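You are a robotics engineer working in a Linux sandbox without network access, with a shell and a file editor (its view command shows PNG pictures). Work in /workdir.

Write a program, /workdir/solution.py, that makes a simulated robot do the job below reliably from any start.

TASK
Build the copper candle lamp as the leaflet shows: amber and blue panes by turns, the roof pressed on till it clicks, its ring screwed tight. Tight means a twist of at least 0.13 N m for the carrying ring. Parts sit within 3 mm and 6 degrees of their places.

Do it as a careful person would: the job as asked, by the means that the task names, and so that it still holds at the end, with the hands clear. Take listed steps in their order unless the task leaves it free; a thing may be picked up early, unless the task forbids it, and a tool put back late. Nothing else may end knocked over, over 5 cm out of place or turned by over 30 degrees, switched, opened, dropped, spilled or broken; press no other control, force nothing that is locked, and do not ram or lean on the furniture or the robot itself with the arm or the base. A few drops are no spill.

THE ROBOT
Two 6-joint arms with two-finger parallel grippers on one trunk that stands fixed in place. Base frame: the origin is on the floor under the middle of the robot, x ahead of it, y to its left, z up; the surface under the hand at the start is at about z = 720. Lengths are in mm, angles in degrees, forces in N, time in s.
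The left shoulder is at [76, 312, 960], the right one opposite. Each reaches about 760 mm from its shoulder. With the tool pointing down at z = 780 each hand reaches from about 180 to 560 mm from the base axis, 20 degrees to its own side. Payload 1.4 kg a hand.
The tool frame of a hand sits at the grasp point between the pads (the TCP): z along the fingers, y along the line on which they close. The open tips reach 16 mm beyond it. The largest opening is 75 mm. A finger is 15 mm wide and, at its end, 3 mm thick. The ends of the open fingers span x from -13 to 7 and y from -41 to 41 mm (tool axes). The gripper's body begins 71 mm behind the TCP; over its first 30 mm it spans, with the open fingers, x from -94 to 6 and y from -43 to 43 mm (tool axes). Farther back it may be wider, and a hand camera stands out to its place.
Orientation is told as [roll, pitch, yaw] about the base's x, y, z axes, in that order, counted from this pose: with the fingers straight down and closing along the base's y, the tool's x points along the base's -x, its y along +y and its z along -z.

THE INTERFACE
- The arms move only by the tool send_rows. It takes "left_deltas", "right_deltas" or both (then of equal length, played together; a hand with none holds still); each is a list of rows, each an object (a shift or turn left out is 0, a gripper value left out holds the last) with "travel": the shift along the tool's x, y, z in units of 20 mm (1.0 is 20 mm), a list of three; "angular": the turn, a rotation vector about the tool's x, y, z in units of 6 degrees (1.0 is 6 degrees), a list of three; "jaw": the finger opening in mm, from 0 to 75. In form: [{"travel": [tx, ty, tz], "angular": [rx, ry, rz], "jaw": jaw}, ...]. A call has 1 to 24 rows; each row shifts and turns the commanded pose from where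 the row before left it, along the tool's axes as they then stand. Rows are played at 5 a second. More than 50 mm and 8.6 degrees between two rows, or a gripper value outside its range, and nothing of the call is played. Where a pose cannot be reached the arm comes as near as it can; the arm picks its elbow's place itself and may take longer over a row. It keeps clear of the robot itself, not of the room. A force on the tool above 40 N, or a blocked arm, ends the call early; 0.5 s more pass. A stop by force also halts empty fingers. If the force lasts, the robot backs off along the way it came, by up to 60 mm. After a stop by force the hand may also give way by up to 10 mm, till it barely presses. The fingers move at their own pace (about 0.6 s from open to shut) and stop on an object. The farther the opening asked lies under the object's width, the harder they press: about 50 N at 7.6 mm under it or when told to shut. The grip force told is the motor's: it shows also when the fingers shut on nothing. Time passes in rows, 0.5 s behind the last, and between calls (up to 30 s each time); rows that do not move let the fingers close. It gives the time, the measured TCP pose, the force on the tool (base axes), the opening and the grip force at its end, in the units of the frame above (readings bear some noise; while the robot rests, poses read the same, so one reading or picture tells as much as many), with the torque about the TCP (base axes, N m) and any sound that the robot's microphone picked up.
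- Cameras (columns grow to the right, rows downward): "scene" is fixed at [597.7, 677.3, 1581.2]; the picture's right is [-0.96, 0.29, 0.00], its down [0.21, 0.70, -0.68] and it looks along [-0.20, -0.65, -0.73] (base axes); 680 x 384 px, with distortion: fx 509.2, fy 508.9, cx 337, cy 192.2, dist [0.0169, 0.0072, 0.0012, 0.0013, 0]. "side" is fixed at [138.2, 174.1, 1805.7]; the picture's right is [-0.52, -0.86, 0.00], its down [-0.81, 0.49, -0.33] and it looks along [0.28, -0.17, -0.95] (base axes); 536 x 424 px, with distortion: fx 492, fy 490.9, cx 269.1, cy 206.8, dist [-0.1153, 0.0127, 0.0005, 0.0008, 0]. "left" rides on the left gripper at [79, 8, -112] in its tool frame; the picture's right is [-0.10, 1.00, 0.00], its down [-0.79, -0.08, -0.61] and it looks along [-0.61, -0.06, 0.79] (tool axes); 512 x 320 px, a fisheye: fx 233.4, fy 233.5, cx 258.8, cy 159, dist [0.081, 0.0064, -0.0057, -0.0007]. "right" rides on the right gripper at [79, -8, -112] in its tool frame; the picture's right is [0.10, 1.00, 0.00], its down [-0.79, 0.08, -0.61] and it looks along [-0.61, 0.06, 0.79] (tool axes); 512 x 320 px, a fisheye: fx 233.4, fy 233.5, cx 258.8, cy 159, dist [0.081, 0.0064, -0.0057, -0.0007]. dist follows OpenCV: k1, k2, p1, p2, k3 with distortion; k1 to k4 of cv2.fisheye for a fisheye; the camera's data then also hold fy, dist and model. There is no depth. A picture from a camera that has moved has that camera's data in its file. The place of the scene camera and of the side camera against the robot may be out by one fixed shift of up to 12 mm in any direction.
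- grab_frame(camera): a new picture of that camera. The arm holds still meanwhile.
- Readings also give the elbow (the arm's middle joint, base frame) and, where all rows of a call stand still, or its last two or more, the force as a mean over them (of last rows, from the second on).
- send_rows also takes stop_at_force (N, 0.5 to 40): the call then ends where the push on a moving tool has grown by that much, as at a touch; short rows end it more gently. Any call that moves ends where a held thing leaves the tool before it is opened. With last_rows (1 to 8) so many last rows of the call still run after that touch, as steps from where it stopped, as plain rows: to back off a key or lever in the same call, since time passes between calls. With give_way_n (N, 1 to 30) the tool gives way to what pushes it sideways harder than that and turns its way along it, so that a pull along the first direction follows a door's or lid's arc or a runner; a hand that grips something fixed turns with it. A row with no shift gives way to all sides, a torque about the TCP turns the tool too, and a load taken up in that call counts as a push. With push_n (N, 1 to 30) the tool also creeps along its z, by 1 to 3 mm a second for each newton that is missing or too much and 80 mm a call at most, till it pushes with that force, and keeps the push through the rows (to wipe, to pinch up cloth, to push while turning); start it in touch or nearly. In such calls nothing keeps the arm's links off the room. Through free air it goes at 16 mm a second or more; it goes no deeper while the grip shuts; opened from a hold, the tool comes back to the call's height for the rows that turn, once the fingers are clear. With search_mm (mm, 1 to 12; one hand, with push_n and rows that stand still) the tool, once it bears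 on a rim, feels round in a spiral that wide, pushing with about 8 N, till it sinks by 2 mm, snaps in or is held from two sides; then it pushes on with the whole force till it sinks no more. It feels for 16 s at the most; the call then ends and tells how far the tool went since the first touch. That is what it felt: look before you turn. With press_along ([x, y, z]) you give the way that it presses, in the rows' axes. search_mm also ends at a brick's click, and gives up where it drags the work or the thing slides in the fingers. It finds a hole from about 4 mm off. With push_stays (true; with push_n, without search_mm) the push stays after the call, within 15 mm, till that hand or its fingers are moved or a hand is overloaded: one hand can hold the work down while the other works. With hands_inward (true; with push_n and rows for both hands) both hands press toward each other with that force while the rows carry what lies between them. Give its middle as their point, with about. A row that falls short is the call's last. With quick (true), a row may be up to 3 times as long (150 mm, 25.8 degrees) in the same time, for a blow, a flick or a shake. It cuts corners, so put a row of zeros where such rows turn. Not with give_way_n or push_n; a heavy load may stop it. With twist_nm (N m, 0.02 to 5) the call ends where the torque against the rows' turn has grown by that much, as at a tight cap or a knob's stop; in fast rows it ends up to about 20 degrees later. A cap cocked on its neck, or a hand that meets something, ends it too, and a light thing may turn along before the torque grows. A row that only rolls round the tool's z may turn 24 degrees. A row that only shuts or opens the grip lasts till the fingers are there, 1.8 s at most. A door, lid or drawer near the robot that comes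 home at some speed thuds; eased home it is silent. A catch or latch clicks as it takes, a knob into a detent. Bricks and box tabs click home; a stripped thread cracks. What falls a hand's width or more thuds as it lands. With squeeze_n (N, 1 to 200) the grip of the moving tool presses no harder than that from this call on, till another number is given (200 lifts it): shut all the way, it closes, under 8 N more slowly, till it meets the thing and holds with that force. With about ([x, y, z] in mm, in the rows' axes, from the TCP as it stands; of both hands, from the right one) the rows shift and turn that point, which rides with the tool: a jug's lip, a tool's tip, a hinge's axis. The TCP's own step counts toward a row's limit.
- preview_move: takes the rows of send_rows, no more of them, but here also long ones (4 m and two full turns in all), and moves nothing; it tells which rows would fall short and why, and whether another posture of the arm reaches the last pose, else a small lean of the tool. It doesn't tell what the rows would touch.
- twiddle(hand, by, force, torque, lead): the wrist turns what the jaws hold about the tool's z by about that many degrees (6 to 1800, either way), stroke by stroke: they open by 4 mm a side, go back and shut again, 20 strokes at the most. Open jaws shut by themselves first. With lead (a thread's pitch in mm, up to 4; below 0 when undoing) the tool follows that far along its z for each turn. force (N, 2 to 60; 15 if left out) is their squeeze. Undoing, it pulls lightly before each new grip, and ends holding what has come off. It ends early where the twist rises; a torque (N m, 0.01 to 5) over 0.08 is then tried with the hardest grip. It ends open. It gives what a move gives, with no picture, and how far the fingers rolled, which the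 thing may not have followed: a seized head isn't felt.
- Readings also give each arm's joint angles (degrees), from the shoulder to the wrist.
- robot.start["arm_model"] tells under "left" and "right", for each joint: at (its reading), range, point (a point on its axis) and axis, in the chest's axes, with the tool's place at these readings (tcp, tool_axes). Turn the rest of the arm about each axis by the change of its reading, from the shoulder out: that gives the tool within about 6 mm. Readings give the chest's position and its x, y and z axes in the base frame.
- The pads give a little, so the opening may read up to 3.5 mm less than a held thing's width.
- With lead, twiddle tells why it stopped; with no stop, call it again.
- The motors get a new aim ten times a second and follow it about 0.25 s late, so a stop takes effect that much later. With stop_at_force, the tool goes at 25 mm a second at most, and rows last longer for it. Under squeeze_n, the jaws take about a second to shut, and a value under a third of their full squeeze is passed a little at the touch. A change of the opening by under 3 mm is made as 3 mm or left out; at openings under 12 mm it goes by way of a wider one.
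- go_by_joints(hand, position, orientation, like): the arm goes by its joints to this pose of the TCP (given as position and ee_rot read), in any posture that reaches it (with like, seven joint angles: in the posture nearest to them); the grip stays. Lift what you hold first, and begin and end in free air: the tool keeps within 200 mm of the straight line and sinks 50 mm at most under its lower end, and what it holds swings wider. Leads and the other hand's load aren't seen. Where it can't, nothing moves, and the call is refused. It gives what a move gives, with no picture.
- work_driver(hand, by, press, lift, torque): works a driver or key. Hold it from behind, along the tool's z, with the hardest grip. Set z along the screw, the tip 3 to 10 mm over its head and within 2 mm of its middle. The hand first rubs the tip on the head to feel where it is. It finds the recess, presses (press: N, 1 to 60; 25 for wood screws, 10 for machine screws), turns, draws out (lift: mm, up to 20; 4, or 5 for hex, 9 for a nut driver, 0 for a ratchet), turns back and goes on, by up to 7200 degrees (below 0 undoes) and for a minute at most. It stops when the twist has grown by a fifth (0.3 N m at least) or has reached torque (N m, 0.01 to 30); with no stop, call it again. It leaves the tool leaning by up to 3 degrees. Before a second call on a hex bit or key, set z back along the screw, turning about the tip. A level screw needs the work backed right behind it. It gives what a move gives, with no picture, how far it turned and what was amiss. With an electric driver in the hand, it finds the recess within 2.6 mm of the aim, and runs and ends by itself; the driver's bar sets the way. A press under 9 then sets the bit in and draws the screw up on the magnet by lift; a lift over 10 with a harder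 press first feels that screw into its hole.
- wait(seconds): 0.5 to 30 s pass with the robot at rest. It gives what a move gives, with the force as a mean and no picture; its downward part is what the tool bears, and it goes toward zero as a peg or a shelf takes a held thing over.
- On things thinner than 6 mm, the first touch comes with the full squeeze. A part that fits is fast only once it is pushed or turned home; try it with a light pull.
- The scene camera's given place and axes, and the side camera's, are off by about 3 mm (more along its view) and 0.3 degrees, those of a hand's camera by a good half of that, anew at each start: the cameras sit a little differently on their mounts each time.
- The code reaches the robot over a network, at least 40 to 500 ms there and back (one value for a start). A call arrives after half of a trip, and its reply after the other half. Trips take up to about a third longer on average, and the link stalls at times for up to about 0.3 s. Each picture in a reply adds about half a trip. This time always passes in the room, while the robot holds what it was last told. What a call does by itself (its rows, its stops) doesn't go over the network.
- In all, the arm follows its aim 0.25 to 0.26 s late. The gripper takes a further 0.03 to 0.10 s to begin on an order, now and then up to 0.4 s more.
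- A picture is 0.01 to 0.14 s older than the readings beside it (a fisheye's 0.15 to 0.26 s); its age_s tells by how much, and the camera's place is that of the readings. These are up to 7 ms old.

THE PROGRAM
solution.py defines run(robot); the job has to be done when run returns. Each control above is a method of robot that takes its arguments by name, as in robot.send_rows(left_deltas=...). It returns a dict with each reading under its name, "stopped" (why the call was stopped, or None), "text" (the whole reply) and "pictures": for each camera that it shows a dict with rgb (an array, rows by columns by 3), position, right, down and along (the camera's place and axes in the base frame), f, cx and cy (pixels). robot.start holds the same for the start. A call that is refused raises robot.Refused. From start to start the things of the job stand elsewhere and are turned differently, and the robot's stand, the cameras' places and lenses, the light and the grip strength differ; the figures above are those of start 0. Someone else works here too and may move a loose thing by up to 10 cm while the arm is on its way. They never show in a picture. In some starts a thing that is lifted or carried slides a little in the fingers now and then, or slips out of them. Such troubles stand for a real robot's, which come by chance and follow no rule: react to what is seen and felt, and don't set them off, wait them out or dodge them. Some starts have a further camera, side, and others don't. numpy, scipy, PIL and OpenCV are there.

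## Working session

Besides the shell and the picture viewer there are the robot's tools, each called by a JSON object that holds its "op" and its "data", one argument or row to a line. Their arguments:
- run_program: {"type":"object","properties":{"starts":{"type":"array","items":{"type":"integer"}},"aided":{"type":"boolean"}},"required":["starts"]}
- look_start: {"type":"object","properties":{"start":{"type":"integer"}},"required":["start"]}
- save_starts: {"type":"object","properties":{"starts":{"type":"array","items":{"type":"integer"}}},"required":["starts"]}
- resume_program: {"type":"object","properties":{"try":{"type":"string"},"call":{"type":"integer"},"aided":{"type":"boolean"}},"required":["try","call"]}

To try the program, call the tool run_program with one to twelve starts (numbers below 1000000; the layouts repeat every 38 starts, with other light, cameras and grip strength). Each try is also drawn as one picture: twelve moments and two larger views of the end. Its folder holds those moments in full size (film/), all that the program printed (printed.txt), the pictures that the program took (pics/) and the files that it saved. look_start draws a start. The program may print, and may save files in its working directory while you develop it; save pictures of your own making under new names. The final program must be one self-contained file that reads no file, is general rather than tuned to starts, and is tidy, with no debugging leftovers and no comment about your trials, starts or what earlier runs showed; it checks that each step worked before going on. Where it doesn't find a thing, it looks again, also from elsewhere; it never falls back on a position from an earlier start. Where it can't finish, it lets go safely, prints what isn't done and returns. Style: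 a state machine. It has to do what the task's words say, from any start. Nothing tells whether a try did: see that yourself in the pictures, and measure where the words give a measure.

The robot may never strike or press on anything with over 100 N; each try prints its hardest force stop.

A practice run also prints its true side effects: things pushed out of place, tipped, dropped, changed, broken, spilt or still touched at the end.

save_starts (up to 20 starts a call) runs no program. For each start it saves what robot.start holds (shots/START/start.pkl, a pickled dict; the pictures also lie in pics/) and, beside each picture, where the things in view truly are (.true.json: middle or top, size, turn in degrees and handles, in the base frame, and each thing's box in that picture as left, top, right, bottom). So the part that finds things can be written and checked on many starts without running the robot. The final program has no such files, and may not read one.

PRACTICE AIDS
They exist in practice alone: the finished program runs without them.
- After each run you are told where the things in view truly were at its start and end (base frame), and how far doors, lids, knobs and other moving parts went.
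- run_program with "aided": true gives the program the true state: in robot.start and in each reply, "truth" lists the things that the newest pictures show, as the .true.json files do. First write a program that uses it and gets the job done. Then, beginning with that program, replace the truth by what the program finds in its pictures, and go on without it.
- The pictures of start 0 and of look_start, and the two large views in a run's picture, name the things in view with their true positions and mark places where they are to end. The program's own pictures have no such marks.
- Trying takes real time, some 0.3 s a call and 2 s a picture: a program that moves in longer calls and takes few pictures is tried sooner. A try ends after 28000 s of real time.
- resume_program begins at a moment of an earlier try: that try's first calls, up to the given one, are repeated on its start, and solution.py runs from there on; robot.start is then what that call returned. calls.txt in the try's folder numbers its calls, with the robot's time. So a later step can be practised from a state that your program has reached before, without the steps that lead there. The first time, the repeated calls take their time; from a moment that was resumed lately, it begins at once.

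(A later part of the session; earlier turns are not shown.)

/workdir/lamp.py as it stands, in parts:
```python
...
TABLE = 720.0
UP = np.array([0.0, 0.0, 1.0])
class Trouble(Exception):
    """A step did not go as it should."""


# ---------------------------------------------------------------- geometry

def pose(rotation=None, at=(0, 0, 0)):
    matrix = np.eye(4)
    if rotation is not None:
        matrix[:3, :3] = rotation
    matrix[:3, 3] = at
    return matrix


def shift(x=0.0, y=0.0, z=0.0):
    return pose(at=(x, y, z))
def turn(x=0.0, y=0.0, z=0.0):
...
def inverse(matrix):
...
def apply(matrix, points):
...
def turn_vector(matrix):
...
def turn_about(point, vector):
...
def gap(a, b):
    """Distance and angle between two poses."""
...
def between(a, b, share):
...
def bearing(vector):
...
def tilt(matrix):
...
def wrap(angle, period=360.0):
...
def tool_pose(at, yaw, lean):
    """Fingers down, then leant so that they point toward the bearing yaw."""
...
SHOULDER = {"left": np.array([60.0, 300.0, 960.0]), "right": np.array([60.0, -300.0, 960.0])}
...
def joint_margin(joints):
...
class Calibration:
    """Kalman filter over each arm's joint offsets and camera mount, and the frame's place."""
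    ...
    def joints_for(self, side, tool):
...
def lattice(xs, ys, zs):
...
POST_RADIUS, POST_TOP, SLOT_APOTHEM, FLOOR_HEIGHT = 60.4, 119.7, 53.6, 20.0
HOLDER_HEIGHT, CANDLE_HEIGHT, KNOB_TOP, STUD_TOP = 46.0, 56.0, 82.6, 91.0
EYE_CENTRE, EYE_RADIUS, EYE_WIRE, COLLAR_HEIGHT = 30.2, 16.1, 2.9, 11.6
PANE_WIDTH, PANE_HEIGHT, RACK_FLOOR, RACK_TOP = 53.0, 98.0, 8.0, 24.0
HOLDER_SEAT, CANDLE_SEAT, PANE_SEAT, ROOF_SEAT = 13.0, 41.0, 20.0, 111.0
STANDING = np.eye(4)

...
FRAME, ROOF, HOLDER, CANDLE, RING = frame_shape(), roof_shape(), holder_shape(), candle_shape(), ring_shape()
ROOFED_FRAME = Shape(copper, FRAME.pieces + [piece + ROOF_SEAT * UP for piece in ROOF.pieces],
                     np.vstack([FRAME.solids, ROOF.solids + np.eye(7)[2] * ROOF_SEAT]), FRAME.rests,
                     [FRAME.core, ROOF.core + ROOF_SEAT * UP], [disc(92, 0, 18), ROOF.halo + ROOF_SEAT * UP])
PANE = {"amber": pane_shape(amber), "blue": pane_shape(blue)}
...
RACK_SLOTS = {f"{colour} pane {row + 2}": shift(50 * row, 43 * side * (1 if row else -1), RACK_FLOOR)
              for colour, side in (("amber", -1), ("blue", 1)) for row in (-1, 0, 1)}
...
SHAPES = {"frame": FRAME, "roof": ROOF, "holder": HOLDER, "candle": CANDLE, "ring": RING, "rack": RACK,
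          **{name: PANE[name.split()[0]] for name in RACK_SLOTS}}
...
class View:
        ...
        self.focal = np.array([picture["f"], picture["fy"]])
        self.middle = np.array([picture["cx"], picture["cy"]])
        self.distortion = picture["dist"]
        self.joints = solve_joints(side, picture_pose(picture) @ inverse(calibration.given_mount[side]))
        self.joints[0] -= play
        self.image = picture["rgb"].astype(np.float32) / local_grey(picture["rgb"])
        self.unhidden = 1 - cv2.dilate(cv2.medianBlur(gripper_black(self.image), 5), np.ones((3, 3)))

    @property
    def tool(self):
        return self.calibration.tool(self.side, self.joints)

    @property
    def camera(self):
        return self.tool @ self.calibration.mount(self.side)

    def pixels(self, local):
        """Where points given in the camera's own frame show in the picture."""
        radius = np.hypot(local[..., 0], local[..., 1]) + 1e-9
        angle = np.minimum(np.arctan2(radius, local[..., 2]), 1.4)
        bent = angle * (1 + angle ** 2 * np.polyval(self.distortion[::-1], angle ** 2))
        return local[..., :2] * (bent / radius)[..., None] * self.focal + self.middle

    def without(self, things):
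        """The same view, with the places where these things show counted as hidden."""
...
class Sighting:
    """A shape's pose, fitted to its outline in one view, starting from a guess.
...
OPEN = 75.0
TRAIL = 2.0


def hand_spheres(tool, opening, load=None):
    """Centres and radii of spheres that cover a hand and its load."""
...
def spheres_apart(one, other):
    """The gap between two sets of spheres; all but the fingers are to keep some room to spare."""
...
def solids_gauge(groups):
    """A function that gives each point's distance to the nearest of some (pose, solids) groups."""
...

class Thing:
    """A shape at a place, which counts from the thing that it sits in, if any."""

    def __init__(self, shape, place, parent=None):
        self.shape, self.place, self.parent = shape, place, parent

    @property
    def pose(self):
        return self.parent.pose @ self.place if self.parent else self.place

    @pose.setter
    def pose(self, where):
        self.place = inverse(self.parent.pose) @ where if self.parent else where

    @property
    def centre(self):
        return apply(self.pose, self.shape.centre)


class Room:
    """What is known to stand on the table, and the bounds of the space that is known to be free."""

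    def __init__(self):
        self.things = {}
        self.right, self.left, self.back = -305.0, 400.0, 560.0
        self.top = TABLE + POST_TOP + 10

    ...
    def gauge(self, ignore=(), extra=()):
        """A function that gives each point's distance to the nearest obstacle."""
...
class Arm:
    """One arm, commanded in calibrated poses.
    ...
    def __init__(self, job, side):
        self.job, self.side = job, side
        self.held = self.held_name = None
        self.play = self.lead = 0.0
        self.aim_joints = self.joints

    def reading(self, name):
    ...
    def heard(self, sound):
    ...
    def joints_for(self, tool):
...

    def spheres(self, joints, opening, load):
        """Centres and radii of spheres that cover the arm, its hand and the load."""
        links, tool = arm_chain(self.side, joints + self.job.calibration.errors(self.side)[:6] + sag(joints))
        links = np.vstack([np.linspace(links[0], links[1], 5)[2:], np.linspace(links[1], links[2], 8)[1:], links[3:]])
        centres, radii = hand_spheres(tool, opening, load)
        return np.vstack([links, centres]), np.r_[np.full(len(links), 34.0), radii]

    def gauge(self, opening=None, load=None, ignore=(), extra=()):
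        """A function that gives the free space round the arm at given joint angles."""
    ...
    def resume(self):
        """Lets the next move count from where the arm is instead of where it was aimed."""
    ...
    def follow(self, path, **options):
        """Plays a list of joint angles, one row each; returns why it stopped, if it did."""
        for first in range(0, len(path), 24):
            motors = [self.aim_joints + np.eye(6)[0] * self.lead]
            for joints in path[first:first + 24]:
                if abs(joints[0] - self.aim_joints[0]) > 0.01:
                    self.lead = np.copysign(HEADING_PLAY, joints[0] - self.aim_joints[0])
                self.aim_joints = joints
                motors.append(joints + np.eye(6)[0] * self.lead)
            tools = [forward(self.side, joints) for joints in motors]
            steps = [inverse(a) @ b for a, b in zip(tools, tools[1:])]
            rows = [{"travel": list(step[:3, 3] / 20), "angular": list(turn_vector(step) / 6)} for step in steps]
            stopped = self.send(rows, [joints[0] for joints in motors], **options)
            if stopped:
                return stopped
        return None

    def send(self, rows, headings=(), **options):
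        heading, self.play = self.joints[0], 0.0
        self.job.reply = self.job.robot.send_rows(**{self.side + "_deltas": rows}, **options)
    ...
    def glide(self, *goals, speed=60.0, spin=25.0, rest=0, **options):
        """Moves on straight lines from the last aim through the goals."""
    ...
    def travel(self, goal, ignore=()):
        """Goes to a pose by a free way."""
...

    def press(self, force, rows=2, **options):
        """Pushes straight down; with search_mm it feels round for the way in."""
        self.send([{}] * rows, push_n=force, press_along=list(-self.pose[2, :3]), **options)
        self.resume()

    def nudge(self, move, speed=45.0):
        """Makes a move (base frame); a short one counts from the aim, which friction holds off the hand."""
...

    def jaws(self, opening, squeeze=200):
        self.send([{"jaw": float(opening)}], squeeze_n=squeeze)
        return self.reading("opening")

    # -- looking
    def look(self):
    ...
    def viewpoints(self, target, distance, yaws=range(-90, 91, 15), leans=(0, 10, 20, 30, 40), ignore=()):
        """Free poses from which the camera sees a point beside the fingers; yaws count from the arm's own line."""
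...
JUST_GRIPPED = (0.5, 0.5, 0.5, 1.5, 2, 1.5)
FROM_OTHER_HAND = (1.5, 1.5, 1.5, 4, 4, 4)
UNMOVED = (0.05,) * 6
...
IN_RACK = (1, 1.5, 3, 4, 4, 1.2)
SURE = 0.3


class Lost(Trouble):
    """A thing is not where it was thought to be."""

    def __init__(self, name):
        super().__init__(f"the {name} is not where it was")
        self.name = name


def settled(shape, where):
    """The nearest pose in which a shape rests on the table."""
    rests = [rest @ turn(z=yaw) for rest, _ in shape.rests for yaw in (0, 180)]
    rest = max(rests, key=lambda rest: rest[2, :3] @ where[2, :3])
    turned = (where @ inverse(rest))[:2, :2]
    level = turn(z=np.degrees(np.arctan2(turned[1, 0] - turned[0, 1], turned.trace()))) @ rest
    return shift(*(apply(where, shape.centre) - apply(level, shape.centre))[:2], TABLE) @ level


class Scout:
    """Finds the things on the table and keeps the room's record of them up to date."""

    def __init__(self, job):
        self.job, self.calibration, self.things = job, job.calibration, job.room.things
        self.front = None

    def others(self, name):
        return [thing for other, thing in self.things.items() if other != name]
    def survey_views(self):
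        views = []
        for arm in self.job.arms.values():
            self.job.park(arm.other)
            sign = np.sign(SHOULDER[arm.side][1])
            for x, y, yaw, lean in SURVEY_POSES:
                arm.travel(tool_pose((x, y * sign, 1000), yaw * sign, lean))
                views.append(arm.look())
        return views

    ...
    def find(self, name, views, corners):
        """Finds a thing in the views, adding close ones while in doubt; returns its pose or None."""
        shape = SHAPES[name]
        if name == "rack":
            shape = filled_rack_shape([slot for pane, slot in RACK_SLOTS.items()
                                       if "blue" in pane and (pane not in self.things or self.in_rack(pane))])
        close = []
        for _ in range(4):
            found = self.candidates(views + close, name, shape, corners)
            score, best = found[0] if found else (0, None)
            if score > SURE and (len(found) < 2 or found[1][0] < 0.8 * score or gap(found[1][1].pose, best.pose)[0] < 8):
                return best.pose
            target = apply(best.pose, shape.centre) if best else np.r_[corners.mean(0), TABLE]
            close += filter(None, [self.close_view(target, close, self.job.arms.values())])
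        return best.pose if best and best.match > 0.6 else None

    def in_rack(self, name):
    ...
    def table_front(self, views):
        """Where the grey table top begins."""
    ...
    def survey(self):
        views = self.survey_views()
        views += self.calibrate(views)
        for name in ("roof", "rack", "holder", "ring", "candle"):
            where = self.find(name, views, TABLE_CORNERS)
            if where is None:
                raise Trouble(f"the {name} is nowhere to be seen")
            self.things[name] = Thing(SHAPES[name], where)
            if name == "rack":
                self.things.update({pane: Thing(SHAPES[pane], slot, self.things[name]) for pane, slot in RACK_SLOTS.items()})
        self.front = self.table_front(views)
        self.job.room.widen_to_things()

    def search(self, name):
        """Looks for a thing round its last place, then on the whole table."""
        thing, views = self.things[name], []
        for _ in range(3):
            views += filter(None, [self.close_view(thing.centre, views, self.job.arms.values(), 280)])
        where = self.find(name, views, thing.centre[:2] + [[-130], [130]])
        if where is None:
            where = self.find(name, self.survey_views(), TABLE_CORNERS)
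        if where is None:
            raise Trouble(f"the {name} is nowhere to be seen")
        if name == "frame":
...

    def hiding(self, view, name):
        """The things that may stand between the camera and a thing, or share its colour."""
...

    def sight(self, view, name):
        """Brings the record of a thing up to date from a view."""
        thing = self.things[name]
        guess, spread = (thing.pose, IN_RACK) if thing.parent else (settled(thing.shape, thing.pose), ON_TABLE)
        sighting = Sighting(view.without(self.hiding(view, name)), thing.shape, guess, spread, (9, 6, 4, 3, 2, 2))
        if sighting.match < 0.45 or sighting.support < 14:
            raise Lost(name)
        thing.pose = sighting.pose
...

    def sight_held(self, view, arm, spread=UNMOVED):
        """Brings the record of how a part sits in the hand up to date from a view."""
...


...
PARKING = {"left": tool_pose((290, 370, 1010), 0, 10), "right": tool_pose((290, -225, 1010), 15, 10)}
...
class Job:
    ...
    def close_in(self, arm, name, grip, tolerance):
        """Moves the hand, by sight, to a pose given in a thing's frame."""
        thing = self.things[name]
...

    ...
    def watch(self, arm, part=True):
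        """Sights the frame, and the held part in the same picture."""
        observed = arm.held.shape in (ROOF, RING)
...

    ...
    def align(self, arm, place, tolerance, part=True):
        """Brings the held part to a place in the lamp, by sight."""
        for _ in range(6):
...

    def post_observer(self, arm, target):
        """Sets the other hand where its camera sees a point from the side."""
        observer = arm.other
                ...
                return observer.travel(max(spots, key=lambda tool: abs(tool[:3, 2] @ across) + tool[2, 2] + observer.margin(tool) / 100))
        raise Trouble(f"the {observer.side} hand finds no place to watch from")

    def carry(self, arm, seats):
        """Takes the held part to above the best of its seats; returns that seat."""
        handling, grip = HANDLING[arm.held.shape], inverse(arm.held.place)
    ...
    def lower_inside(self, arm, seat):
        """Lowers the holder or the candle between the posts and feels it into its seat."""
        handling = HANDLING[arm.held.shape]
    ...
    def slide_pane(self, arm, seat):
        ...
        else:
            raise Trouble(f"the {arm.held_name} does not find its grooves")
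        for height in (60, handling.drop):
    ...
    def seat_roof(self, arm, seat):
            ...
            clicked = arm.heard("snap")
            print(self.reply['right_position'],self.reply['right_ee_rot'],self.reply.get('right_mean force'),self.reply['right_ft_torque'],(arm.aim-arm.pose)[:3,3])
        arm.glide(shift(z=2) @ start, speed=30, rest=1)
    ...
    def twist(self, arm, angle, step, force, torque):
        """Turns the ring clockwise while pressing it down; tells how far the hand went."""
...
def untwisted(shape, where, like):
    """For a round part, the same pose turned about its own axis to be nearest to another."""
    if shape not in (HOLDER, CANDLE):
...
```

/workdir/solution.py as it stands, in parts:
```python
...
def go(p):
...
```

```bash
cd /workdir && cp src/f_job.py tmp/f_job_old.py && rm src/f_job.py && cat > src/f_plan.py <<'E'
# ---------------------------------------------------------------- planning

PAD = np.array([-3.0, 0.0, 7.0])
STANDOFF = shift(z=-55)
ALL_ROUND = range(0, 360, 15)
SLOTS = [turn(z=30 + 60 * k) @ shift(SLOT_APOTHEM, 0, PANE_SEAT) for k in range(6)]
MEETINGS = np.random.default_rng(0).uniform((300, -200, 830, 0, 0, -120), (480, 200, 1000, 110, 75, 120), (1500, 6))
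FIRST_STROKE = 90


class Handling:
    """How a part is held and where it goes.

    grips are tool poses in the part's frame, seats its poses in the lamp's frame.
    lift takes it clear of where it stood; hover is the height over its seat at which it clears the posts,
    entry the height at which it begins to go in, and drop the height at which it is let go.
    """

    def __init__(self, grips, width, squeeze, seats=(), lift=30, hover=30, entry=0.0, drop=0.0):
        self.grips, self.width, self.squeeze, self.seats = grips, width, squeeze, seats
        self.lift, self.hover, self.entry, self.drop = lift, hover, entry, drop
        self.gape = min(width + 20, 66)


def grips_at(point, yaws, leans):
    """Tool poses, in a part's own frame, that bring the pads to either side of a point."""
    return [tool_pose(point, yaw, lean) @ shift(*-PAD) for yaw in yaws for lean in leans]


def grips_across(height, beside, asides, leans):
    """Grips from the side on a part's axis, for when it lies on the table."""
    return [shift(z=height) @ turn(z=aside) @ turn(x=-90) @ grip
            for aside in asides for grip in grips_at((0, 0, beside), (90, -90), leans)]


def seats_at(height, step):
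    return [shift(z=height) @ turn(z=yaw) for yaw in range(0, 360, step)]


POST_GRIPS = [turn(z=60 * k) @ grip for k in range(6) for grip in grips_at((POST_RADIUS, 0, 106), (0, 180), (0, 12, 24, 36))]
HANDLING = {
    FRAME: Handling(POST_GRIPS, 18, 60, lift=5),
    HOLDER: Handling(grips_at((0, 0, 41), ALL_ROUND, (18, 24, 30, 36)), 30, 35, seats_at(HOLDER_SEAT, 5),
                     hover=122, entry=FLOOR_HEIGHT - HOLDER_SEAT),
    CANDLE: Handling(grips_at((0, 0, 44), ALL_ROUND, (10, 18, 26, 34)), 22, 15, seats_at(CANDLE_SEAT, 5),
                     hover=94, entry=HOLDER_SEAT + HOLDER_HEIGHT - CANDLE_SEAT),
    ROOF: Handling(grips_at((0, 0, 74), range(0, 360, 10), (0, 15, 25, 35, 45)), 28, 60, seats_at(ROOF_SEAT, 60),
                   entry=POST_TOP - ROOF_SEAT),
    RING: Handling(grips_at((0, 0, EYE_CENTRE + 4), (0, 180), (10, 20, 30, 40)), 2 * EYE_WIRE, 40, seats_at(RING_SEAT, 10),
                   entry=ROOF_SEAT + STUD_TOP - RING_SEAT),
    **{shape: Handling(grips_at((0, 0, PANE_HEIGHT - 8), (0, 180), (0, 8, 16, 24, 32)), PANE_WIDTH, 18,
                       lift=100, hover=114, entry=POST_TOP - PANE_SEAT, drop=26) for shape in PANE.values()},
}
LYING = {RING: Handling(grips_across(1.5, 3, (-16, 0, 16), range(-36, 37, 12)), 22, 40)}
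RING_BY_RIM = Handling(grips_at((0, 0, EYE_CENTRE), (90, 270), (10, 20, 30, 40)), 2 * (EYE_RADIUS + EYE_WIRE) - 1, 40)

Plan = collections.namedtuple("Plan", "rating name arm grip seats meeting spot", defaults=(0,) + (None,) * 6)


def best_of(plans):
    return max([Plan(), *plans], key=lambda plan: plan.rating)


def handling_of(thing):
    return (LYING if thing.lying else HANDLING)[thing.shape]


def comfort(arm, tools, free_space):
    """How well an arm passes through some poses, from 0 to 1; below zero if it can't."""
    joints = [arm.joints_for(tool) for tool in tools]
    margin = min(joint_margin(each) for each in joints) - 1
    if margin < 0:
        return margin
    room = min(free_space(each) for each in joints) - 1
    if room < 0:
        return room
    return np.sqrt(min(margin, 25) / 25 * min(room, 12) / 12) * np.cos(np.radians(joints[0][5]) / 3)


class Planner:
    """Chooses arms, grips and places."""

    def __init__(self, job):
        self.arms, self.room, self.things = job.arms.values(), job.room, job.room.things

    def rate_pick(self, arm, name):
        """A function that rates a grip on a thing where it stands."""
        thing = self.things[name]
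        handling = handling_of(thing)
        free_space = arm.gauge(handling.gape, ignore=(name, "arm"))

        def rate(grip):
            tool = thing.pose @ grip
            return max(comfort(arm, [tool, tool @ STANDOFF, shift(z=handling.lift) @ tool], free_space), 0)
        return rate

    def rate_place(self, arm, name):
        """A function that rates a grip and a seat for putting a part in."""
        frame, shape = self.things["frame"].pose, SHAPES[name]
        handling = HANDLING[shape]
        free_space, known = arm.gauge(handling.width + 8, ignore=(name, "arm")), {}

        def rate(grip, seat):
            hand = seat @ grip
            key = tuple(np.round(hand, 2).ravel())
            if key not in known:
                moves = [shift(z=z) for z in np.linspace(handling.drop, handling.hover, 4)]
                if shape is RING:
                    moves += [turn(z=-share * FIRST_STROKE) for share in (0.5, 1)]
                between_posts = shape in (HOLDER, CANDLE) and abs(wrap(bearing(hand[:3, 1]), 60)) > 8
                known[key] = 0 if between_posts else max(comfort(arm, [frame @ move @ hand for move in moves], free_space), 0)
            return known[key]
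        return rate

    def picks(self, name):
        """All the ways of picking a thing up."""
        grips = handling_of(self.things[name]).grips
        plans = [Plan(rating, name, arm, grip) for arm in self.arms
                 for grip, rating in zip(grips, map(self.rate_pick(arm, name), grips))]
        return [plan for plan in plans if plan.rating > 0]

    def fitting(self, name, seats):
        """The best way of taking a part to one of its seats."""
        rates = {arm: self.rate_place(arm, name) for arm in self.arms}

        def placing(arm, grip):
            return max(rates[arm](grip, seat) for seat in seats)

        if not self.things[name].lying:
            return best_of(plan._replace(rating=plan.rating * placing(plan.arm, plan.grip), seats=seats) for plan in self.picks(name))
        takes = {arm: [Plan(placing(arm, grip), name, arm, grip) for grip in HANDLING[SHAPES[name]].grips] for arm in self.arms}
        plans = [plan._replace(rating=plan.rating * best_of(takes[plan.arm.other]).rating) for plan in self.picks(name)]
        for plan in sorted(plans, key=lambda plan: -plan.rating):
            meeting = self.meeting(plan, takes[plan.arm.other])
            if meeting:
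                return plan._replace(seats=seats, meeting=meeting)
        return Plan()

    def meeting(self, pick, takes):
        """The giver's pose and the taker's grip for passing a part from hand to hand; None if there are none."""
        giver, taker = pick.arm, pick.arm.other
        gapes = LYING[SHAPES[pick.name]].gape, HANDLING[SHAPES[pick.name]].gape
        hand = hand_spheres(pick.grip, gapes[0])
        takes = [take for take in takes if take.rating > 0 and spheres_apart(hand, hand_spheres(take.grip, gapes[1])) > 4]
        inward, choices = -np.sign(SHOULDER[giver.side][1]), []
        for *at, yaw, lean, roll in MEETINGS if takes else ():
            tool = tool_pose(at, inward * yaw, lean) @ turn(z=roll)
            margin = min(giver.margin(tool, tool @ STANDOFF), 25)
            for take in takes if margin > 8 else ():
                other = tool @ inverse(pick.grip) @ take.grip
                score = take.rating * min(margin, taker.margin(other, other @ STANDOFF) - 3) * (1300 - at[2])
                choices.append((score, tool, other, take.grip))
        distances = self.room.gauge()
        for score, tool, other, grip in sorted(choices, key=lambda choice: -choice[0]):
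            both = giver.spheres(giver.joints_for(tool), gapes[0]), taker.spheres(taker.joints_for(other), gapes[1])
            if score > 0 and spheres_apart(*both) > 3 and all((distances(centres) - radii).min() > 35 for centres, radii in both):
                return tool, grip
        return None

    def pane(self, left):
        """The plan for the first of the panes that are left, rated by the hardest of them."""
        filled = {round((bearing(self.things[name].place[:3, 3]) - 30) / 60) % 6: name for name in RACK_SLOTS if name not in left}
        empty = [k for k in range(6) if k not in filled]
        plans = {(name, k): self.fitting(name, [SLOTS[k], SLOTS[k] @ turn(z=180)]) for name in left for k in empty}
        schemes = [[plans[pair] for pair in zip(left, order)] for order in itertools.permutations(empty)
                   if len({(k + ("blue" in name)) % 2 for k, name in [*zip(order, left), *filled.items()]}) == 1]
        best = max(schemes, key=lambda scheme: sorted(plan.rating for plan in scheme))
        return best[0]._replace(rating=min(plan.rating for plan in best))

    def part(self, left):
        """The plan for the first of the parts that are left."""
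        if left[0] in RACK_SLOTS:
            return self.pane([name for name in left if name in RACK_SLOTS])
        return self.fitting(left[0], HANDLING[SHAPES[left[0]]].seats)

    def stroke(self):
        """The arm, handling, grip and angle for the next turn of the ring."""
        ring, strokes = self.things["ring"].pose, []
        for arm, handling in itertools.product(self.arms, (HANDLING[RING], RING_BY_RIM)):
            free_space = arm.gauge(handling.gape, ignore=("ring", "arm"))
            for grip in handling.grips:
                rating, way = 1, gap(arm.pose, ring @ grip)[0]
                for angle in range(0, 181, 15):
                    tool = ring @ turn(z=-angle) @ grip
                    rating = min(rating, comfort(arm, [tool, shift(z=handling.lift) @ tool], free_space))
                    if rating > 0 and angle:
                        strokes.append((angle * rating / (200 + way), arm, handling, grip, angle))
        if not strokes:
            raise Trouble("no hand can turn the ring")
        return max(strokes, key=lambda stroke: stroke[0])[1:]

    # -- handier places

    def free_spots(self, shape, ignore=()):
        """Points of the table near the robot that have room for a shape, in mixed order."""
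        spots = lattice(np.arange(max(self.room.front + 50, 280), 520, 30), np.arange(self.room.right + 130, 300, 30), (TABLE,))
        room = self.room.gauge(ignore=("table", *ignore))(spots + 10 * UP)
        return np.random.default_rng(0).permutation(spots[room > 45 + np.ptp(shape.hull[:, 0]) / 2])

    def moving(self, left):
        """A way of setting the next part down where it is handier."""
        thing, picks = self.things[left[0]], self.picks(left[0])
        here, middle, best = thing.pose, thing.centre, Plan()
        for spot, yaw in zip(self.free_spots(thing.shape, left[:1])[:25], itertools.cycle((0, 40, -40, 80, -80))):
            thing.pose = shift(*spot[:2]) @ turn(z=yaw) @ shift(*-middle[:2]) @ here
            rates = {arm: self.rate_pick(arm, left[0]) for arm in self.arms}
            plan = best_of(pick._replace(rating=pick.rating * rates[pick.arm](pick.grip), spot=thing.pose) for pick in picks)
            if plan.rating > best.rating:
                best = best_of([best, plan._replace(rating=plan.rating * self.part(left).rating)])
        thing.pose = here
        return best

    def frame_spots(self):
        """Free places that the frame can be slid to, the handiest first."""
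        frame = self.things["frame"]
        here = frame.pose[:3, 3] * [1, 1, 0] + TABLE * UP
        others = {name: thing for name, thing in self.things.items() if frame not in (thing, thing.parent)}
        distances = solids_gauge([(thing.pose, thing.shape.solids) for thing in others.values()])
        spots = lattice(np.arange(max(self.room.front + 72, 290), 560, 8), np.arange(-200, 280, 8), (TABLE,))
        room = distances(np.linspace(here, spots, 15).reshape(-1, 3) + 10 * UP).reshape(15, -1)
        free = (room[-1] > 92) & (room.min(0) > min(86, room[0, 0] - 1))
        far = {side: np.linalg.norm((spots - shoulder)[:, :2], axis=1) for side, shoulder in SHOULDER.items()}
        cost = np.maximum(far["left"] - 400, 0) + np.maximum(far["right"] - 510, 0) + 0.1 * np.linalg.norm(spots - here, axis=1)
        for name in others.keys() & {"holder", "candle", "ring"}:
            cost += np.maximum(150 - np.linalg.norm(spots - others[name].centre, axis=1), 0)
        yaw = bearing(frame.pose[:3, 0])
        return [shift(*spot) @ turn(z=yaw + wrap(bearing(spot - SHOULDER["left"]) + 30 - yaw, 60))
                for spot in spots[free][np.argsort(cost[free])][:40:4]]

    def sliding(self, left):
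        """A way of sliding the frame to a handier place, rated by the plan for the next part from there."""
        frame, picks = self.things["frame"], self.picks("frame")
        inside = [name for name, thing in self.things.items() if frame in (thing, thing.parent)]
        free_space = {arm: arm.gauge(HANDLING[FRAME].gape, ignore=(*inside, "arm")) for arm in self.arms}
        here, best = frame.pose, Plan()
        for spot in self.frame_spots():
            way = [between(here, spot, share) for share in (0.3, 0.6, 1)] + [shift(z=30) @ spot]
            plan = best_of(pick._replace(rating=pick.rating * comfort(pick.arm, [each @ pick.grip for each in way], free_space[pick.arm]))
                           for pick in picks)
            if plan.rating > 0:
                frame.pose = spot
                best = best_of([best, plan._replace(rating=self.part(left).rating, spot=spot)])
                frame.pose = here
                if best.rating > HANDY:
                    break
        return best


E
cat > src/g_work.py <<'E'
# ---------------------------------------------------------------- handling the parts

TIGHT = 0.25


def untwisted(shape, where, like):
    """For a round part, the same pose turned about its own axis to be nearest to another."""
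    if shape not in (HOLDER, CANDLE):
        return where
    return where @ turn(z=bearing((inverse(where) @ like)[:3, 0]))


class Worker:
    """Carries the plans out, by sight and feel."""

    def __init__(self, job):
        self.scout, self.planner, self.things = job.scout, job.planner, job.room.things

    @property
    def frame(self):
        return self.things["frame"]

    # -- picking up and letting go

    def check_place(self, arm, name):
        """Sights a thing that the hand is making for; tells how far that moved its record."""
        thing, before = self.things[name], self.things[name].pose
        self.scout.sight(arm.look(), name)
        thing.pose = untwisted(thing.shape, thing.pose, before)
        return gap(before, thing.pose)[0]

    def close_in(self, arm, name, grip, tolerance):
        """Moves the hand, by sight, to a pose given in a thing's frame."""
        thing = self.things[name]
        arm.nudge(thing.pose @ grip @ inverse(arm.pose))
        for _ in range(3):
            if self.check_place(arm, name) > 12:
                raise Lost(name)
            if np.linalg.norm((inverse(arm.pose) @ thing.pose @ grip)[:3, 3] * [0.7, 1, 0.6]) < tolerance:
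                return
            arm.nudge(thing.pose @ grip @ inverse(arm.pose))

    def grasp(self, arm, name, grip):
        thing = self.things[name]
        handling = handling_of(thing)
        arm.other.park()
        arm.jaws(handling.gape)
        arm.travel(thing.pose @ grip @ STANDOFF)
        self.check_place(arm, name)
        self.close_in(arm, name, grip @ shift(z=-22), 3)
        self.close_in(arm, name, grip, 1.8)
        if not arm.close_on(handling):
            raise Lost(name)

    def pick(self, arm, name, grip):
        self.grasp(arm, name, grip)
        thing = self.things.pop(name)
        arm.hold(name, thing.pose)
        arm.glide(shift(z=handling_of(thing).lift) @ arm.aim, rest=1)
        self.scout.sight_held(arm.look(), arm, JUST_GRIPPED)

    def hand_over(self, giver, meeting, grip):
        taker, handling = giver.other, HANDLING[giver.held.shape]
        taker.jaws(handling.gape)
        giver.travel(meeting)
        taker.travel(giver.held.pose @ grip @ STANDOFF)
        for back in (22, 0, 0):
            self.scout.sight_held(taker.look(), giver, FROM_OTHER_HAND)
            taker.nudge(giver.held.pose @ grip @ shift(z=-back) @ inverse(taker.pose))
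        if not taker.close_on(handling):
            raise Trouble(f"the {taker.side} hand did not get hold of the {giver.held_name}")
        taker.hold(giver.held_name, giver.held.pose)
        giver.release(14)
        giver.glide(giver.aim @ STANDOFF, rest=1)
        self.scout.sight_held(giver.look(), taker, FROM_OTHER_HAND)

    def let_go(self, arm, place, parent=None):
        """Opens the fingers, draws the hand back and records the part at a place."""
        self.things[arm.held_name] = Thing(arm.held.shape, place, parent)
        arm.release()
        arm.glide(shift(z=30) @ arm.aim, rest=1)

    def set_down(self, arm, where):
        arm.travel(shift(z=30) @ where @ inverse(arm.held.place))
        arm.nudge(shift(z=-2) @ where @ inverse(arm.held.pose))
        self.let_go(arm, where)

    def put_aside(self, arm):
        """Sets the held part down on a free spot of the table, the way it is nearest to resting."""
        resting, grip = settled(arm.held.shape, arm.held.pose), inverse(arm.held.place)
        free_space = arm.gauge(arm.reading("opening") + 10)
        for spot, yaw in itertools.product(self.planner.free_spots(arm.held.shape), (0, 45, -45)):
            where = shift(*spot[:2]) @ turn(z=yaw) @ shift(*-resting[:2, 3]) @ resting
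            if comfort(arm, [where @ grip, shift(z=30) @ where @ grip], free_space) > 0.1:
                return self.set_down(arm, where)
        raise Trouble(f"there is no place for the {arm.held_name}")

    def slide_frame(self, arm, grip, spot):
        self.grasp(arm, "frame", grip)
        handling, hand = HANDLING[FRAME], inverse(self.frame.pose) @ arm.aim
        way = [shift(z=handling.lift) @ between(self.frame.pose, spot, share) for share in np.linspace(0, 1, 5)] + [spot]
        stopped = arm.glide(*[where @ hand for where in way], speed=50, spin=15, rest=1)
        self.frame.pose = arm.aim @ inverse(hand)
        arm.release(20)
        arm.glide(shift(z=30) @ arm.aim, rest=1)
        if stopped:
            raise Lost("frame")
        self.scout.sight(arm.look(), "frame")

    def back_off(self, arm):
        """Lifts a hand, and what it holds, clear of the work."""
        arm.resume()
        height = 40
        if not arm.held:
            arm.release(12)
        elif np.linalg.norm((arm.held.centre - self.frame.centre)[:2]) < 100:
            lowest = apply(arm.held.pose, arm.held.shape.hull)[:, 2].min()
            height = max(TABLE + self.frame.shape.height + 25 - lowest, 10)
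        heights = [z for z in np.linspace(0, height, 9)[1:] if arm.margin(shift(z=z) @ arm.pose) > 0]
        if heights and not arm.parked:
            arm.glide(shift(z=heights[-1]) @ arm.aim, rest=1)

    # -- putting in

    def watch(self, arm, part=True):
        """Sights the frame, and the held part in the same picture."""
        observed = arm.held.shape is ROOF
        view = (arm.other if observed else arm).look()
        if part:
            self.scout.sight_held(view, arm, FROM_OTHER_HAND if observed else UNMOVED)
        self.scout.sight(view, "frame")

    def offset(self, arm, place):
        return (inverse(self.frame.pose) @ arm.held.pose)[:3, 3] - place[:3, 3]

    def align(self, arm, place, tolerance, part=True):
        """Brings the held part to a place in the lamp, by sight."""
        for _ in range(6):
            goal = untwisted(arm.held.shape, self.frame.pose @ place, arm.held.pose)
            arm.nudge(goal @ inverse(arm.held.pose))
            self.watch(arm, part)
            if np.linalg.norm(self.offset(arm, place)[:2]) < tolerance:
                return

    @staticmethod
    def post_observer(arm, target, leans):
        """Sets the other hand where its camera sees a point from the side."""
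        observer, across = arm.other, arm.pose[:3, 1]
        for distance in (220, 260, 310, 370):
            spots = observer.viewpoints(target, distance, leans=leans)
            if spots:
                return observer.travel(max(spots, key=lambda tool: abs(tool[:3, 2] @ across) + tool[2, 2] + observer.margin(tool) / 100))
        raise Trouble(f"the {observer.side} hand finds no place to watch from")

    def carry(self, arm, seats):
        """Takes the held part to above the best of its seats; returns that seat."""
        handling, grip = HANDLING[arm.held.shape], inverse(arm.held.place)
        rate = self.planner.rate_place(arm, arm.held_name)
        seat = max(seats, key=lambda seat: rate(grip, seat))
        if rate(grip, seat) <= 0:
            raise Awkward(f"the {arm.held_name} can't be put in as it is held")
        arm.other.park()
        arm.travel(shift(z=handling.hover) @ self.frame.pose @ seat @ grip)
        return seat

    def fit_inside(self, arm, seat):
        """Lowers the holder or the candle between the posts and feels it into its seat."""
        handling = HANDLING[arm.held.shape]
        self.watch(arm)
        self.align(arm, shift(z=handling.hover) @ seat, 3)
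        self.align(arm, shift(z=handling.entry + 22) @ seat, 2.5, part=False)
        for _ in range(3):
            self.align(arm, shift(z=handling.entry + 4) @ seat, 1.2, part=False)
            arm.press(5, search_mm=4)
            self.watch(arm, part=False)
            if self.offset(arm, seat)[2] < 3:
                return self.let_go(arm, seat, self.frame)
        raise Trouble(f"the {arm.held_name} does not go into its seat")

    def fit_pane(self, arm, seat):
        """Finds the grooves with the pane's lower corners, lowers it as far as the fingers allow and lets it slide home."""
        handling = HANDLING[arm.held.shape]
        self.watch(arm)
        for _ in range(8):
            self.align(arm, shift(z=handling.entry + 3) @ seat, 1.0)
            across, start = arm.held.pose[:3, 1], arm.aim
            height = self.offset(arm, seat)[2] - handling.entry
            wiggle = [(0, 0), (0, 3), (-1, 4), (1, 5), (-1.5, 6), (1.5, 7), (0, 8)]
            arm.glide(*[shift(*(aside * across - (height + down) * UP)) @ start for aside, down in wiggle], speed=15, rest=2)
            self.watch(arm)
            off = inverse(seat)[:3, :3] @ self.offset(arm, seat)
            if abs(off[0]) < 3 and off[2] < handling.entry - 3:
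                break
            arm.glide(shift(z=3) @ start, speed=30)
        else:
            raise Trouble(f"the {arm.held_name} does not find its grooves")
        for height in (60, handling.drop):
            arm.nudge(self.frame.pose @ shift(z=height) @ seat @ inverse(arm.held.pose))
            self.watch(arm)
            off = inverse(seat)[:3, :3] @ self.offset(arm, seat)
            if abs(off[0]) > 4 or off[2] > height + 8:
                raise Trouble(f"the {arm.held_name} does not run down its grooves")
        self.let_go(arm, seat, self.frame)
        arm.look()

    def fit_roof(self, arm, seat):
        """Lowers the roof over the posts and presses it, harder and harder, until it clicks."""
        handling = HANDLING[ROOF]
        self.post_observer(arm, apply(self.frame.pose, seat[:3, 3]), (35, 45, 55))
        self.watch(arm)
        self.align(arm, shift(z=handling.entry + 12) @ seat, 2)
        self.align(arm, shift(z=handling.entry + 4) @ seat, 1.2)
        arm.press(5, search_mm=4)
        clicked, start = arm.heard("snap"), arm.aim
        self.watch(arm)
        if self.offset(arm, seat)[2] > 6:
            raise Trouble("the roof does not go over the posts")
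        for _ in range(16):
            force = np.array(arm.reading("force"))
            if clicked or force[2] > 34:
                break
            arm.glide(shift(*0.5 * force[:2], -2.5) @ arm.aim, rest=2)
            clicked = arm.heard("snap")
        arm.glide(shift(z=2) @ start, speed=30, rest=1)
        if not clicked:
            raise Trouble("the roof does not click")
        self.let_go(arm, seat, self.frame)
        self.frame.shape = ROOFED_FRAME
        del self.things["roof"]

    # -- the ring

    def measure_ring(self, arm):
        """Takes the held ring's place over the stud from the side, and the lamp's from the hand's own camera."""
        view = arm.other.look()
        self.scout.sight_held(view, arm, FROM_OTHER_HAND)
        self.scout.sight(view, "frame")
        seen = inverse(self.frame.pose) @ arm.held.pose
        self.scout.sight(arm.look(), "frame")
        place = inverse(arm.pose) @ self.frame.pose @ seen
        lean = np.degrees(np.arctan2(place[0, 2], place[2, 2]))
        arm.held.place = shift(place[0, 3], 0, place[2, 3]) @ turn(y=lean) @ turn(z=0 if place[1, 1] > 0 else 180)

    def fit_ring(self, arm, seat):
        """Sets the ring on the stud and gives it its first turn."""
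        handling = HANDLING[RING]
        self.post_observer(arm, apply(self.frame.pose, seat[:3, 3]), (15, 25, 35))
        self.measure_ring(arm)
        for feel in ({}, {"search_mm": 3}, {"search_mm": 4}):
            self.align(arm, shift(z=handling.entry + 10) @ seat, 2)
            self.measure_ring(arm)
            self.align(arm, shift(z=handling.entry + 3) @ seat, 1.0)
            arm.press(4, rows=8, **feel)
            place = self.scout.ring_on_stud(arm.look(), arm.held.pose)
            if place is not None and place[2, 3] < THREAD_START + 1.5:
                break
        else:
            raise Trouble("the ring does not go on the stud")
        arm.other.park()
        self.things["ring"] = Thing(RING, place, self.frame)
        arm.held = arm.held_name = None
        self.turn_ring(arm, handling, FIRST_STROKE)

    def check_ring(self, arm, turned=0):
        place = self.scout.ring_on_stud(arm.look(), self.things["ring"].pose, turned)
        if place is None:
            raise Lost("ring")
        self.things["ring"].place = place

    def grip_ring(self, arm, handling, grip):
        ring = self.things["ring"]
        arm.other.park()
        arm.jaws(handling.gape)
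        arm.travel(shift(z=handling.lift) @ ring.pose @ grip)
        for _ in range(2):
            self.check_ring(arm)
            if gap(ring.pose @ grip, arm.pose)[1] > 20:
                raise Trouble("the ring is not turned as it was")
            arm.nudge(ring.pose @ grip @ inverse(arm.pose))
        if not arm.close_on(handling):
            raise Trouble("the fingers did not close on the ring")

    def turn_ring(self, arm, handling, angle):
        """Gives the ring a stroke; it is tight if it resists and takes the whole lamp along."""
        ring, yaw = self.things["ring"], bearing(self.frame.pose[:3, 0])
        gone = arm.twist(ring.pose[:3, 3], angle, 5, twist_nm=0.2)
        if gone < angle - 10:
            gone += arm.twist(ring.pose[:3, 3], min(25, angle - gone), 2.5)
        torque = arm.reading("ft_torque")[2]
        ring.place = ring.place @ turn(z=-gone)
        arm.jaws(handling.gape)
        arm.glide(shift(z=handling.lift) @ arm.aim, rest=1)
        self.check_ring(arm, min(gone, 55))
        return torque > TIGHT and wrap(yaw - bearing(self.frame.pose[:3, 0])) > 8


E
cat > src/h_job.py <<'E'
# ---------------------------------------------------------------- the job

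ORDER = ("holder", "candle", *RACK_SLOTS, "roof", "ring")
MOST_SETBACKS, MOST_MOVES, MOST_STROKES = 6, 3, 40


class Job:
    """The state machine: each state is a method that returns the next one."""

    def __init__(self, robot):
        self.robot, self.reply = robot, robot.start
        self.calibration, self.room = Calibration(robot.start), Room()
        self.things = self.room.things
        self.arms = {side: Arm(self, side) for side in SHOULDER}
        self.scout, self.planner = Scout(self), Planner(self)
        self.worker = Worker(self)
        self.left, self.plan, self.trouble = list(ORDER), Plan(), None
        self.surveyed = self.tight = False
        self.setbacks = self.moves = self.strokes = 0

    def run(self):
        state = self.survey
        while state:
            try:
                state = state()
            except (Trouble, self.robot.Refused) as trouble:
                print("Setback:", trouble)
                self.trouble = trouble
                self.setbacks += 1
                state = self.report if state == self.withdraw else self.recover if self.setbacks <= MOST_SETBACKS else self.withdraw

    @property
    def holding(self):
        return next((arm for arm in self.arms.values() if arm.held), None)

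    def survey(self):
        self.scout.survey()
        self.surveyed = True
        return self.choose

    def choose(self):
        """Plans the next part, and first makes things handier if that is needed."""
        if not self.left:
            return self.screw
        self.plan = self.planner.part(self.left)
        if self.plan.rating < HANDY and self.moves < MOST_MOVES:
            for way, state in ((self.planner.sliding, self.slide_frame), (self.planner.moving, self.move_part)):
                plan = way(self.left)
                if plan.rating > 1.5 * self.plan.rating + 0.02:
                    self.plan, self.moves = plan, self.moves + 1
                    return state
        if self.plan.arm is None:
            raise Trouble(f"no hand can put the {self.left[0]} in")
        return self.pick

    def slide_frame(self):
        self.worker.slide_frame(self.plan.arm, self.plan.grip, self.plan.spot)
        return self.choose

    def move_part(self):
        self.worker.pick(self.plan.arm, self.plan.name, self.plan.grip)
        self.worker.set_down(self.plan.arm, self.plan.spot)
        return self.choose

    def pick(self):
        self.worker.pick(self.plan.arm, self.plan.name, self.plan.grip)
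        return self.hand_over if self.plan.meeting else self.put_in

    def hand_over(self):
        self.worker.hand_over(self.plan.arm, *self.plan.meeting)
        return self.put_in

    def put_in(self):
        arm, worker = self.holding, self.worker
        fit = {HOLDER: worker.fit_inside, CANDLE: worker.fit_inside, ROOF: worker.fit_roof, RING: worker.fit_ring}
        fit.get(arm.held.shape, worker.fit_pane)(arm, worker.carry(arm, self.plan.seats))
        self.left.pop(0)
        self.setbacks = self.moves = 0
        return self.choose

    def screw(self):
        self.strokes += 1
        if self.strokes > MOST_STROKES:
            return self.withdraw
        arm, handling, grip, angle = self.planner.stroke()
        self.worker.grip_ring(arm, handling, grip)
        self.tight = self.worker.turn_ring(arm, handling, angle)
        return self.withdraw if self.tight else self.screw

    def recover(self):
        """Gets the hands clear, finds again what has gone astray, and takes the work up where it stands."""
        self.reply = self.robot.wait(seconds=1)
        for arm in self.arms.values():
            arm.check_hold()
        for arm in self.arms.values():
            self.worker.back_off(arm)
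        if not self.surveyed:
            return self.survey
        if isinstance(self.trouble, Lost):
            self.room.missing.add(self.trouble.name)
        for name in sorted(self.room.missing):
            self.scout.search(name)
            self.room.missing.remove(name)
        if "ring" in self.things:
            mounted = self.things["ring"].parent is self.things["frame"]
            self.left = [] if mounted else self.left or ["ring"]
        arm = self.holding
        if arm and (isinstance(self.trouble, Awkward) or self.plan.seats is None):
            self.worker.put_aside(arm)
        elif arm:
            return self.hand_over if self.plan.meeting and arm is self.plan.arm else self.put_in
        return self.choose

    def withdraw(self):
        """Lets go safely and takes the hands clear."""
        for arm in self.arms.values():
            self.worker.back_off(arm)
            if arm.held:
                self.worker.put_aside(arm)
            arm.park()
        return self.report

    def report(self):
        undone = [f"the {name} is not put in" for name in self.left] + ([] if self.tight else ["the ring is not screwed tight"])
        print("Not done: " + "; ".join(undone) if undone else "The lamp is built.")


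def run(robot):
    Job(robot).run()
E
python3 - <<'E'
p='src/a_geometry.py'; s=open(p).read()
s=s.replace('''    """A step did not go as it should."""
''','''    """A step did not go as it should."""


class Lost(Trouble):
    """A thing is not where it was thought to be."""

    def __init__(self, name):
        super().__init__(f"the {name} is not where it was")
        self.name = name


class Awkward(Trouble):
    """A part has to be set down and taken anew."""
''')
open(p,'w').write(s)
p='src/b_shapes.py'; s=open(p).read()
s=s.replace("HOLDER_SEAT, CANDLE_SEAT, PANE_SEAT, ROOF_SEAT = 13.0, 41.0, 20.0, 111.0\n","HOLDER_SEAT, CANDLE_SEAT, PANE_SEAT, ROOF_SEAT, RING_SEAT, THREAD_START = 13.0, 41.0, 20.0, 111.0, 195.0, 198.0\n")
open(p,'w').write(s)
p='src/f_plan.py'; s=open(p).read()
s=s.replace("FIRST_STROKE = 90\n","FIRST_STROKE = 90\nHANDY = 0.2\n")
open(p,'w').write(s)
p='src/d_motion.py'; s=open(p).read()
s=s.replace("TRAIL = 2.0\n",'TRAIL = 2.0\nPARKING = {"left": tool_pose((290, 370, 1010), 0, 10), "right": tool_pose((290, -225, 1010), 15, 10)}\n')
s=s.replace('''        return apply(self.pose, self.shape.centre)
''','''        return apply(self.pose, self.shape.centre)

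    @property
    def lying(self):
        return tilt(self.pose) > 45
''')
s=s.replace("""        self.things = {}
        self.right, self.left, self.back = -305.0, 400.0, 560.0
""","""        self.things, self.missing = {}, set()
        self.right, self.left, self.front, self.back = -305.0, 400.0, 360.0, 560.0
""")
s=s.replace("self.held = self.held_name = None\n        self.play","self.held = self.held_name = self.held_width = None\n        self.play")
s=s.replace("def spheres(self, joints, opening, load):","def spheres(self, joints, opening, load=None):")
s=s.replace('''        if stopped:
            self.resume()
            self.other.resume()
        return stopped
''','''        if stopped:
            self.resume()
            self.other.resume()
        self.check_hold()
        return stopped
''')
s=s.replace('''    def press(self, force''','''    @property
    def parked(self):
        return gap(self.pose, PARKING[self.side])[0] < 25

    def park(self):
        if not self.parked:
            self.travel(PARKING[self.side])

    def press(self, force''')
s=s.replace('''    def jaws(self, opening, squeeze=200):
        self.send([{"jaw": float(opening)}], squeeze_n=squeeze)
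        return self.reading("opening")
''','''    def twist(self, axis, angle, step, **options):
        """Turns clockwise about an upright axis while pressing lightly down; tells how far it went."""
        self.resume()
        start = self.pose
        path = [self.joints_for(turn_about(axis, (0, 0, -each)) @ start) for each in np.arange(step, angle + 0.1, step)]
        self.follow(path, push_n=4, press_along=list(-start[2, :3]), **options)
        self.resume()
        return -turn_vector(self.pose @ inverse(start))[2]

    # -- gripping

    def jaws(self, opening, squeeze=200):
        self.send([{"jaw": float(opening)}], squeeze_n=squeeze)
        return self.reading("opening")

    def close_on(self, handling):
        """Shuts the fingers; tells whether they stopped at the part's width."""
        return -min(5, handling.width / 2) < self.jaws(0, handling.squeeze) - handling.width < 3

    def hold(self, name, where):
        self.held = Thing(SHAPES[name], inverse(self.pose) @ where, self)
        self.held_name, self.held_width = name, self.reading("opening")

    def release(self, by=10):
        self.held = self.held_name = None
        self.jaws(min(self.reading("opening") + by, OPEN))
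        self.resume()

    def check_hold(self):
        """Notices a part that has left the fingers, and records it as missing below the hand."""
        if self.held and self.reading("opening") < max(self.held_width - 6, self.held_width / 2):
            name, room = self.held_name, self.job.room
            room.things[name] = Thing(self.held.shape, settled(self.held.shape, self.held.pose))
            room.missing.add(name)
            self.held = self.held_name = None
            raise Trouble(f"the {name} has slipped out of the fingers")
''')
open(p,'w').write(s)
p='src/e_scout.py'; s=open(p).read()
i=s.index("class Lost(Trouble)"); k=s.index("def settled"); m=s.index("class Scout:")
settled=s[k:m]; s=s[:i]+s[m:]
s=s.replace("self.job.park(arm.other)","arm.other.park()").replace("        self.front = None\n","").replace("self.front = self.table_front(views)","self.job.room.front = self.table_front(views)")
s=s.replace("        shape = SHAPES[name]\n        if name == \"rack\":\n            shape = filled","        shape = self.things[name].shape if name in self.things else SHAPES[name]\n        if name == \"rack\":\n            shape = filled")
s=s.replace('''        thing, views = self.things[name], []
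''','''        if name in RACK_SLOTS and self.in_rack(name):
            name = "rack"
        thing, views = self.things[name], []
''')
s=s.replace('''    def sight(self, view, name):
        """Brings the record of a thing up to date from a view."""
        thing = self.things[name]
''','''    def sight(self, view, name, turned=0):
        """Brings the record of a thing up to date from a view; it may have been turned clockwise."""
        thing, view = self.things[name], view.without(self.hiding(view, name))
''')
s=s.replace('''        sighting = Sighting(view.without(self.hiding(view, name)), thing.shape, guess, spread, (9, 6, 4, 3, 2, 2))
''','''        sighting = max((Sighting(view, thing.shape, guess @ turn(z=-yaw), spread, (9, 6, 4, 3, 2, 2))
                        for yaw in np.arange(0, turned + 1, 11)), key=lambda each: each.match)
''')
s=s.replace('''    def sight_held(self''','''    def ring_on_stud(self, view, guess, turned=0):
        """Sights the lamp; returns the ring's place on it, or None if it isn't there."""
        lamp = self.sight(view, "frame", turned).pose
        guess = inverse(lamp) @ guess
        for yaws in ((0,), range(0, 180, 15)):
            guesses = [lamp @ shift(z=guess[2, 3]) @ turn(z=bearing(guess[:3, 0]) + yaw) for yaw in yaws]
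            best = max((Sighting(view, RING, each, ON_STUD, (5, 4, 3, 2, 2)) for each in guesses), key=lambda each: each.support)
            if best.match > 0.5:
                place = inverse(lamp) @ best.pose
                return shift(z=place[2, 3]) @ turn(z=bearing(place[:3, 0]))
        return None

    def sight_held(self''')
s=s.replace("SURE = 0.3","ON_STUD = (0.3, 0.3, 6, 1, 1, 2)\nSURE = 0.3")
open(p,'w').write(s)
p='src/d_motion.py'; s=open(p).read()
s=s.replace("class Thing:",settled+"class Thing:")
open(p,'w').write(s)
E
./build.sh; python3 -c "import lamp"; python3 -m pyflakes lamp.py 2>&1 | head
```

```text
python3.13: No module named pyflakes
```

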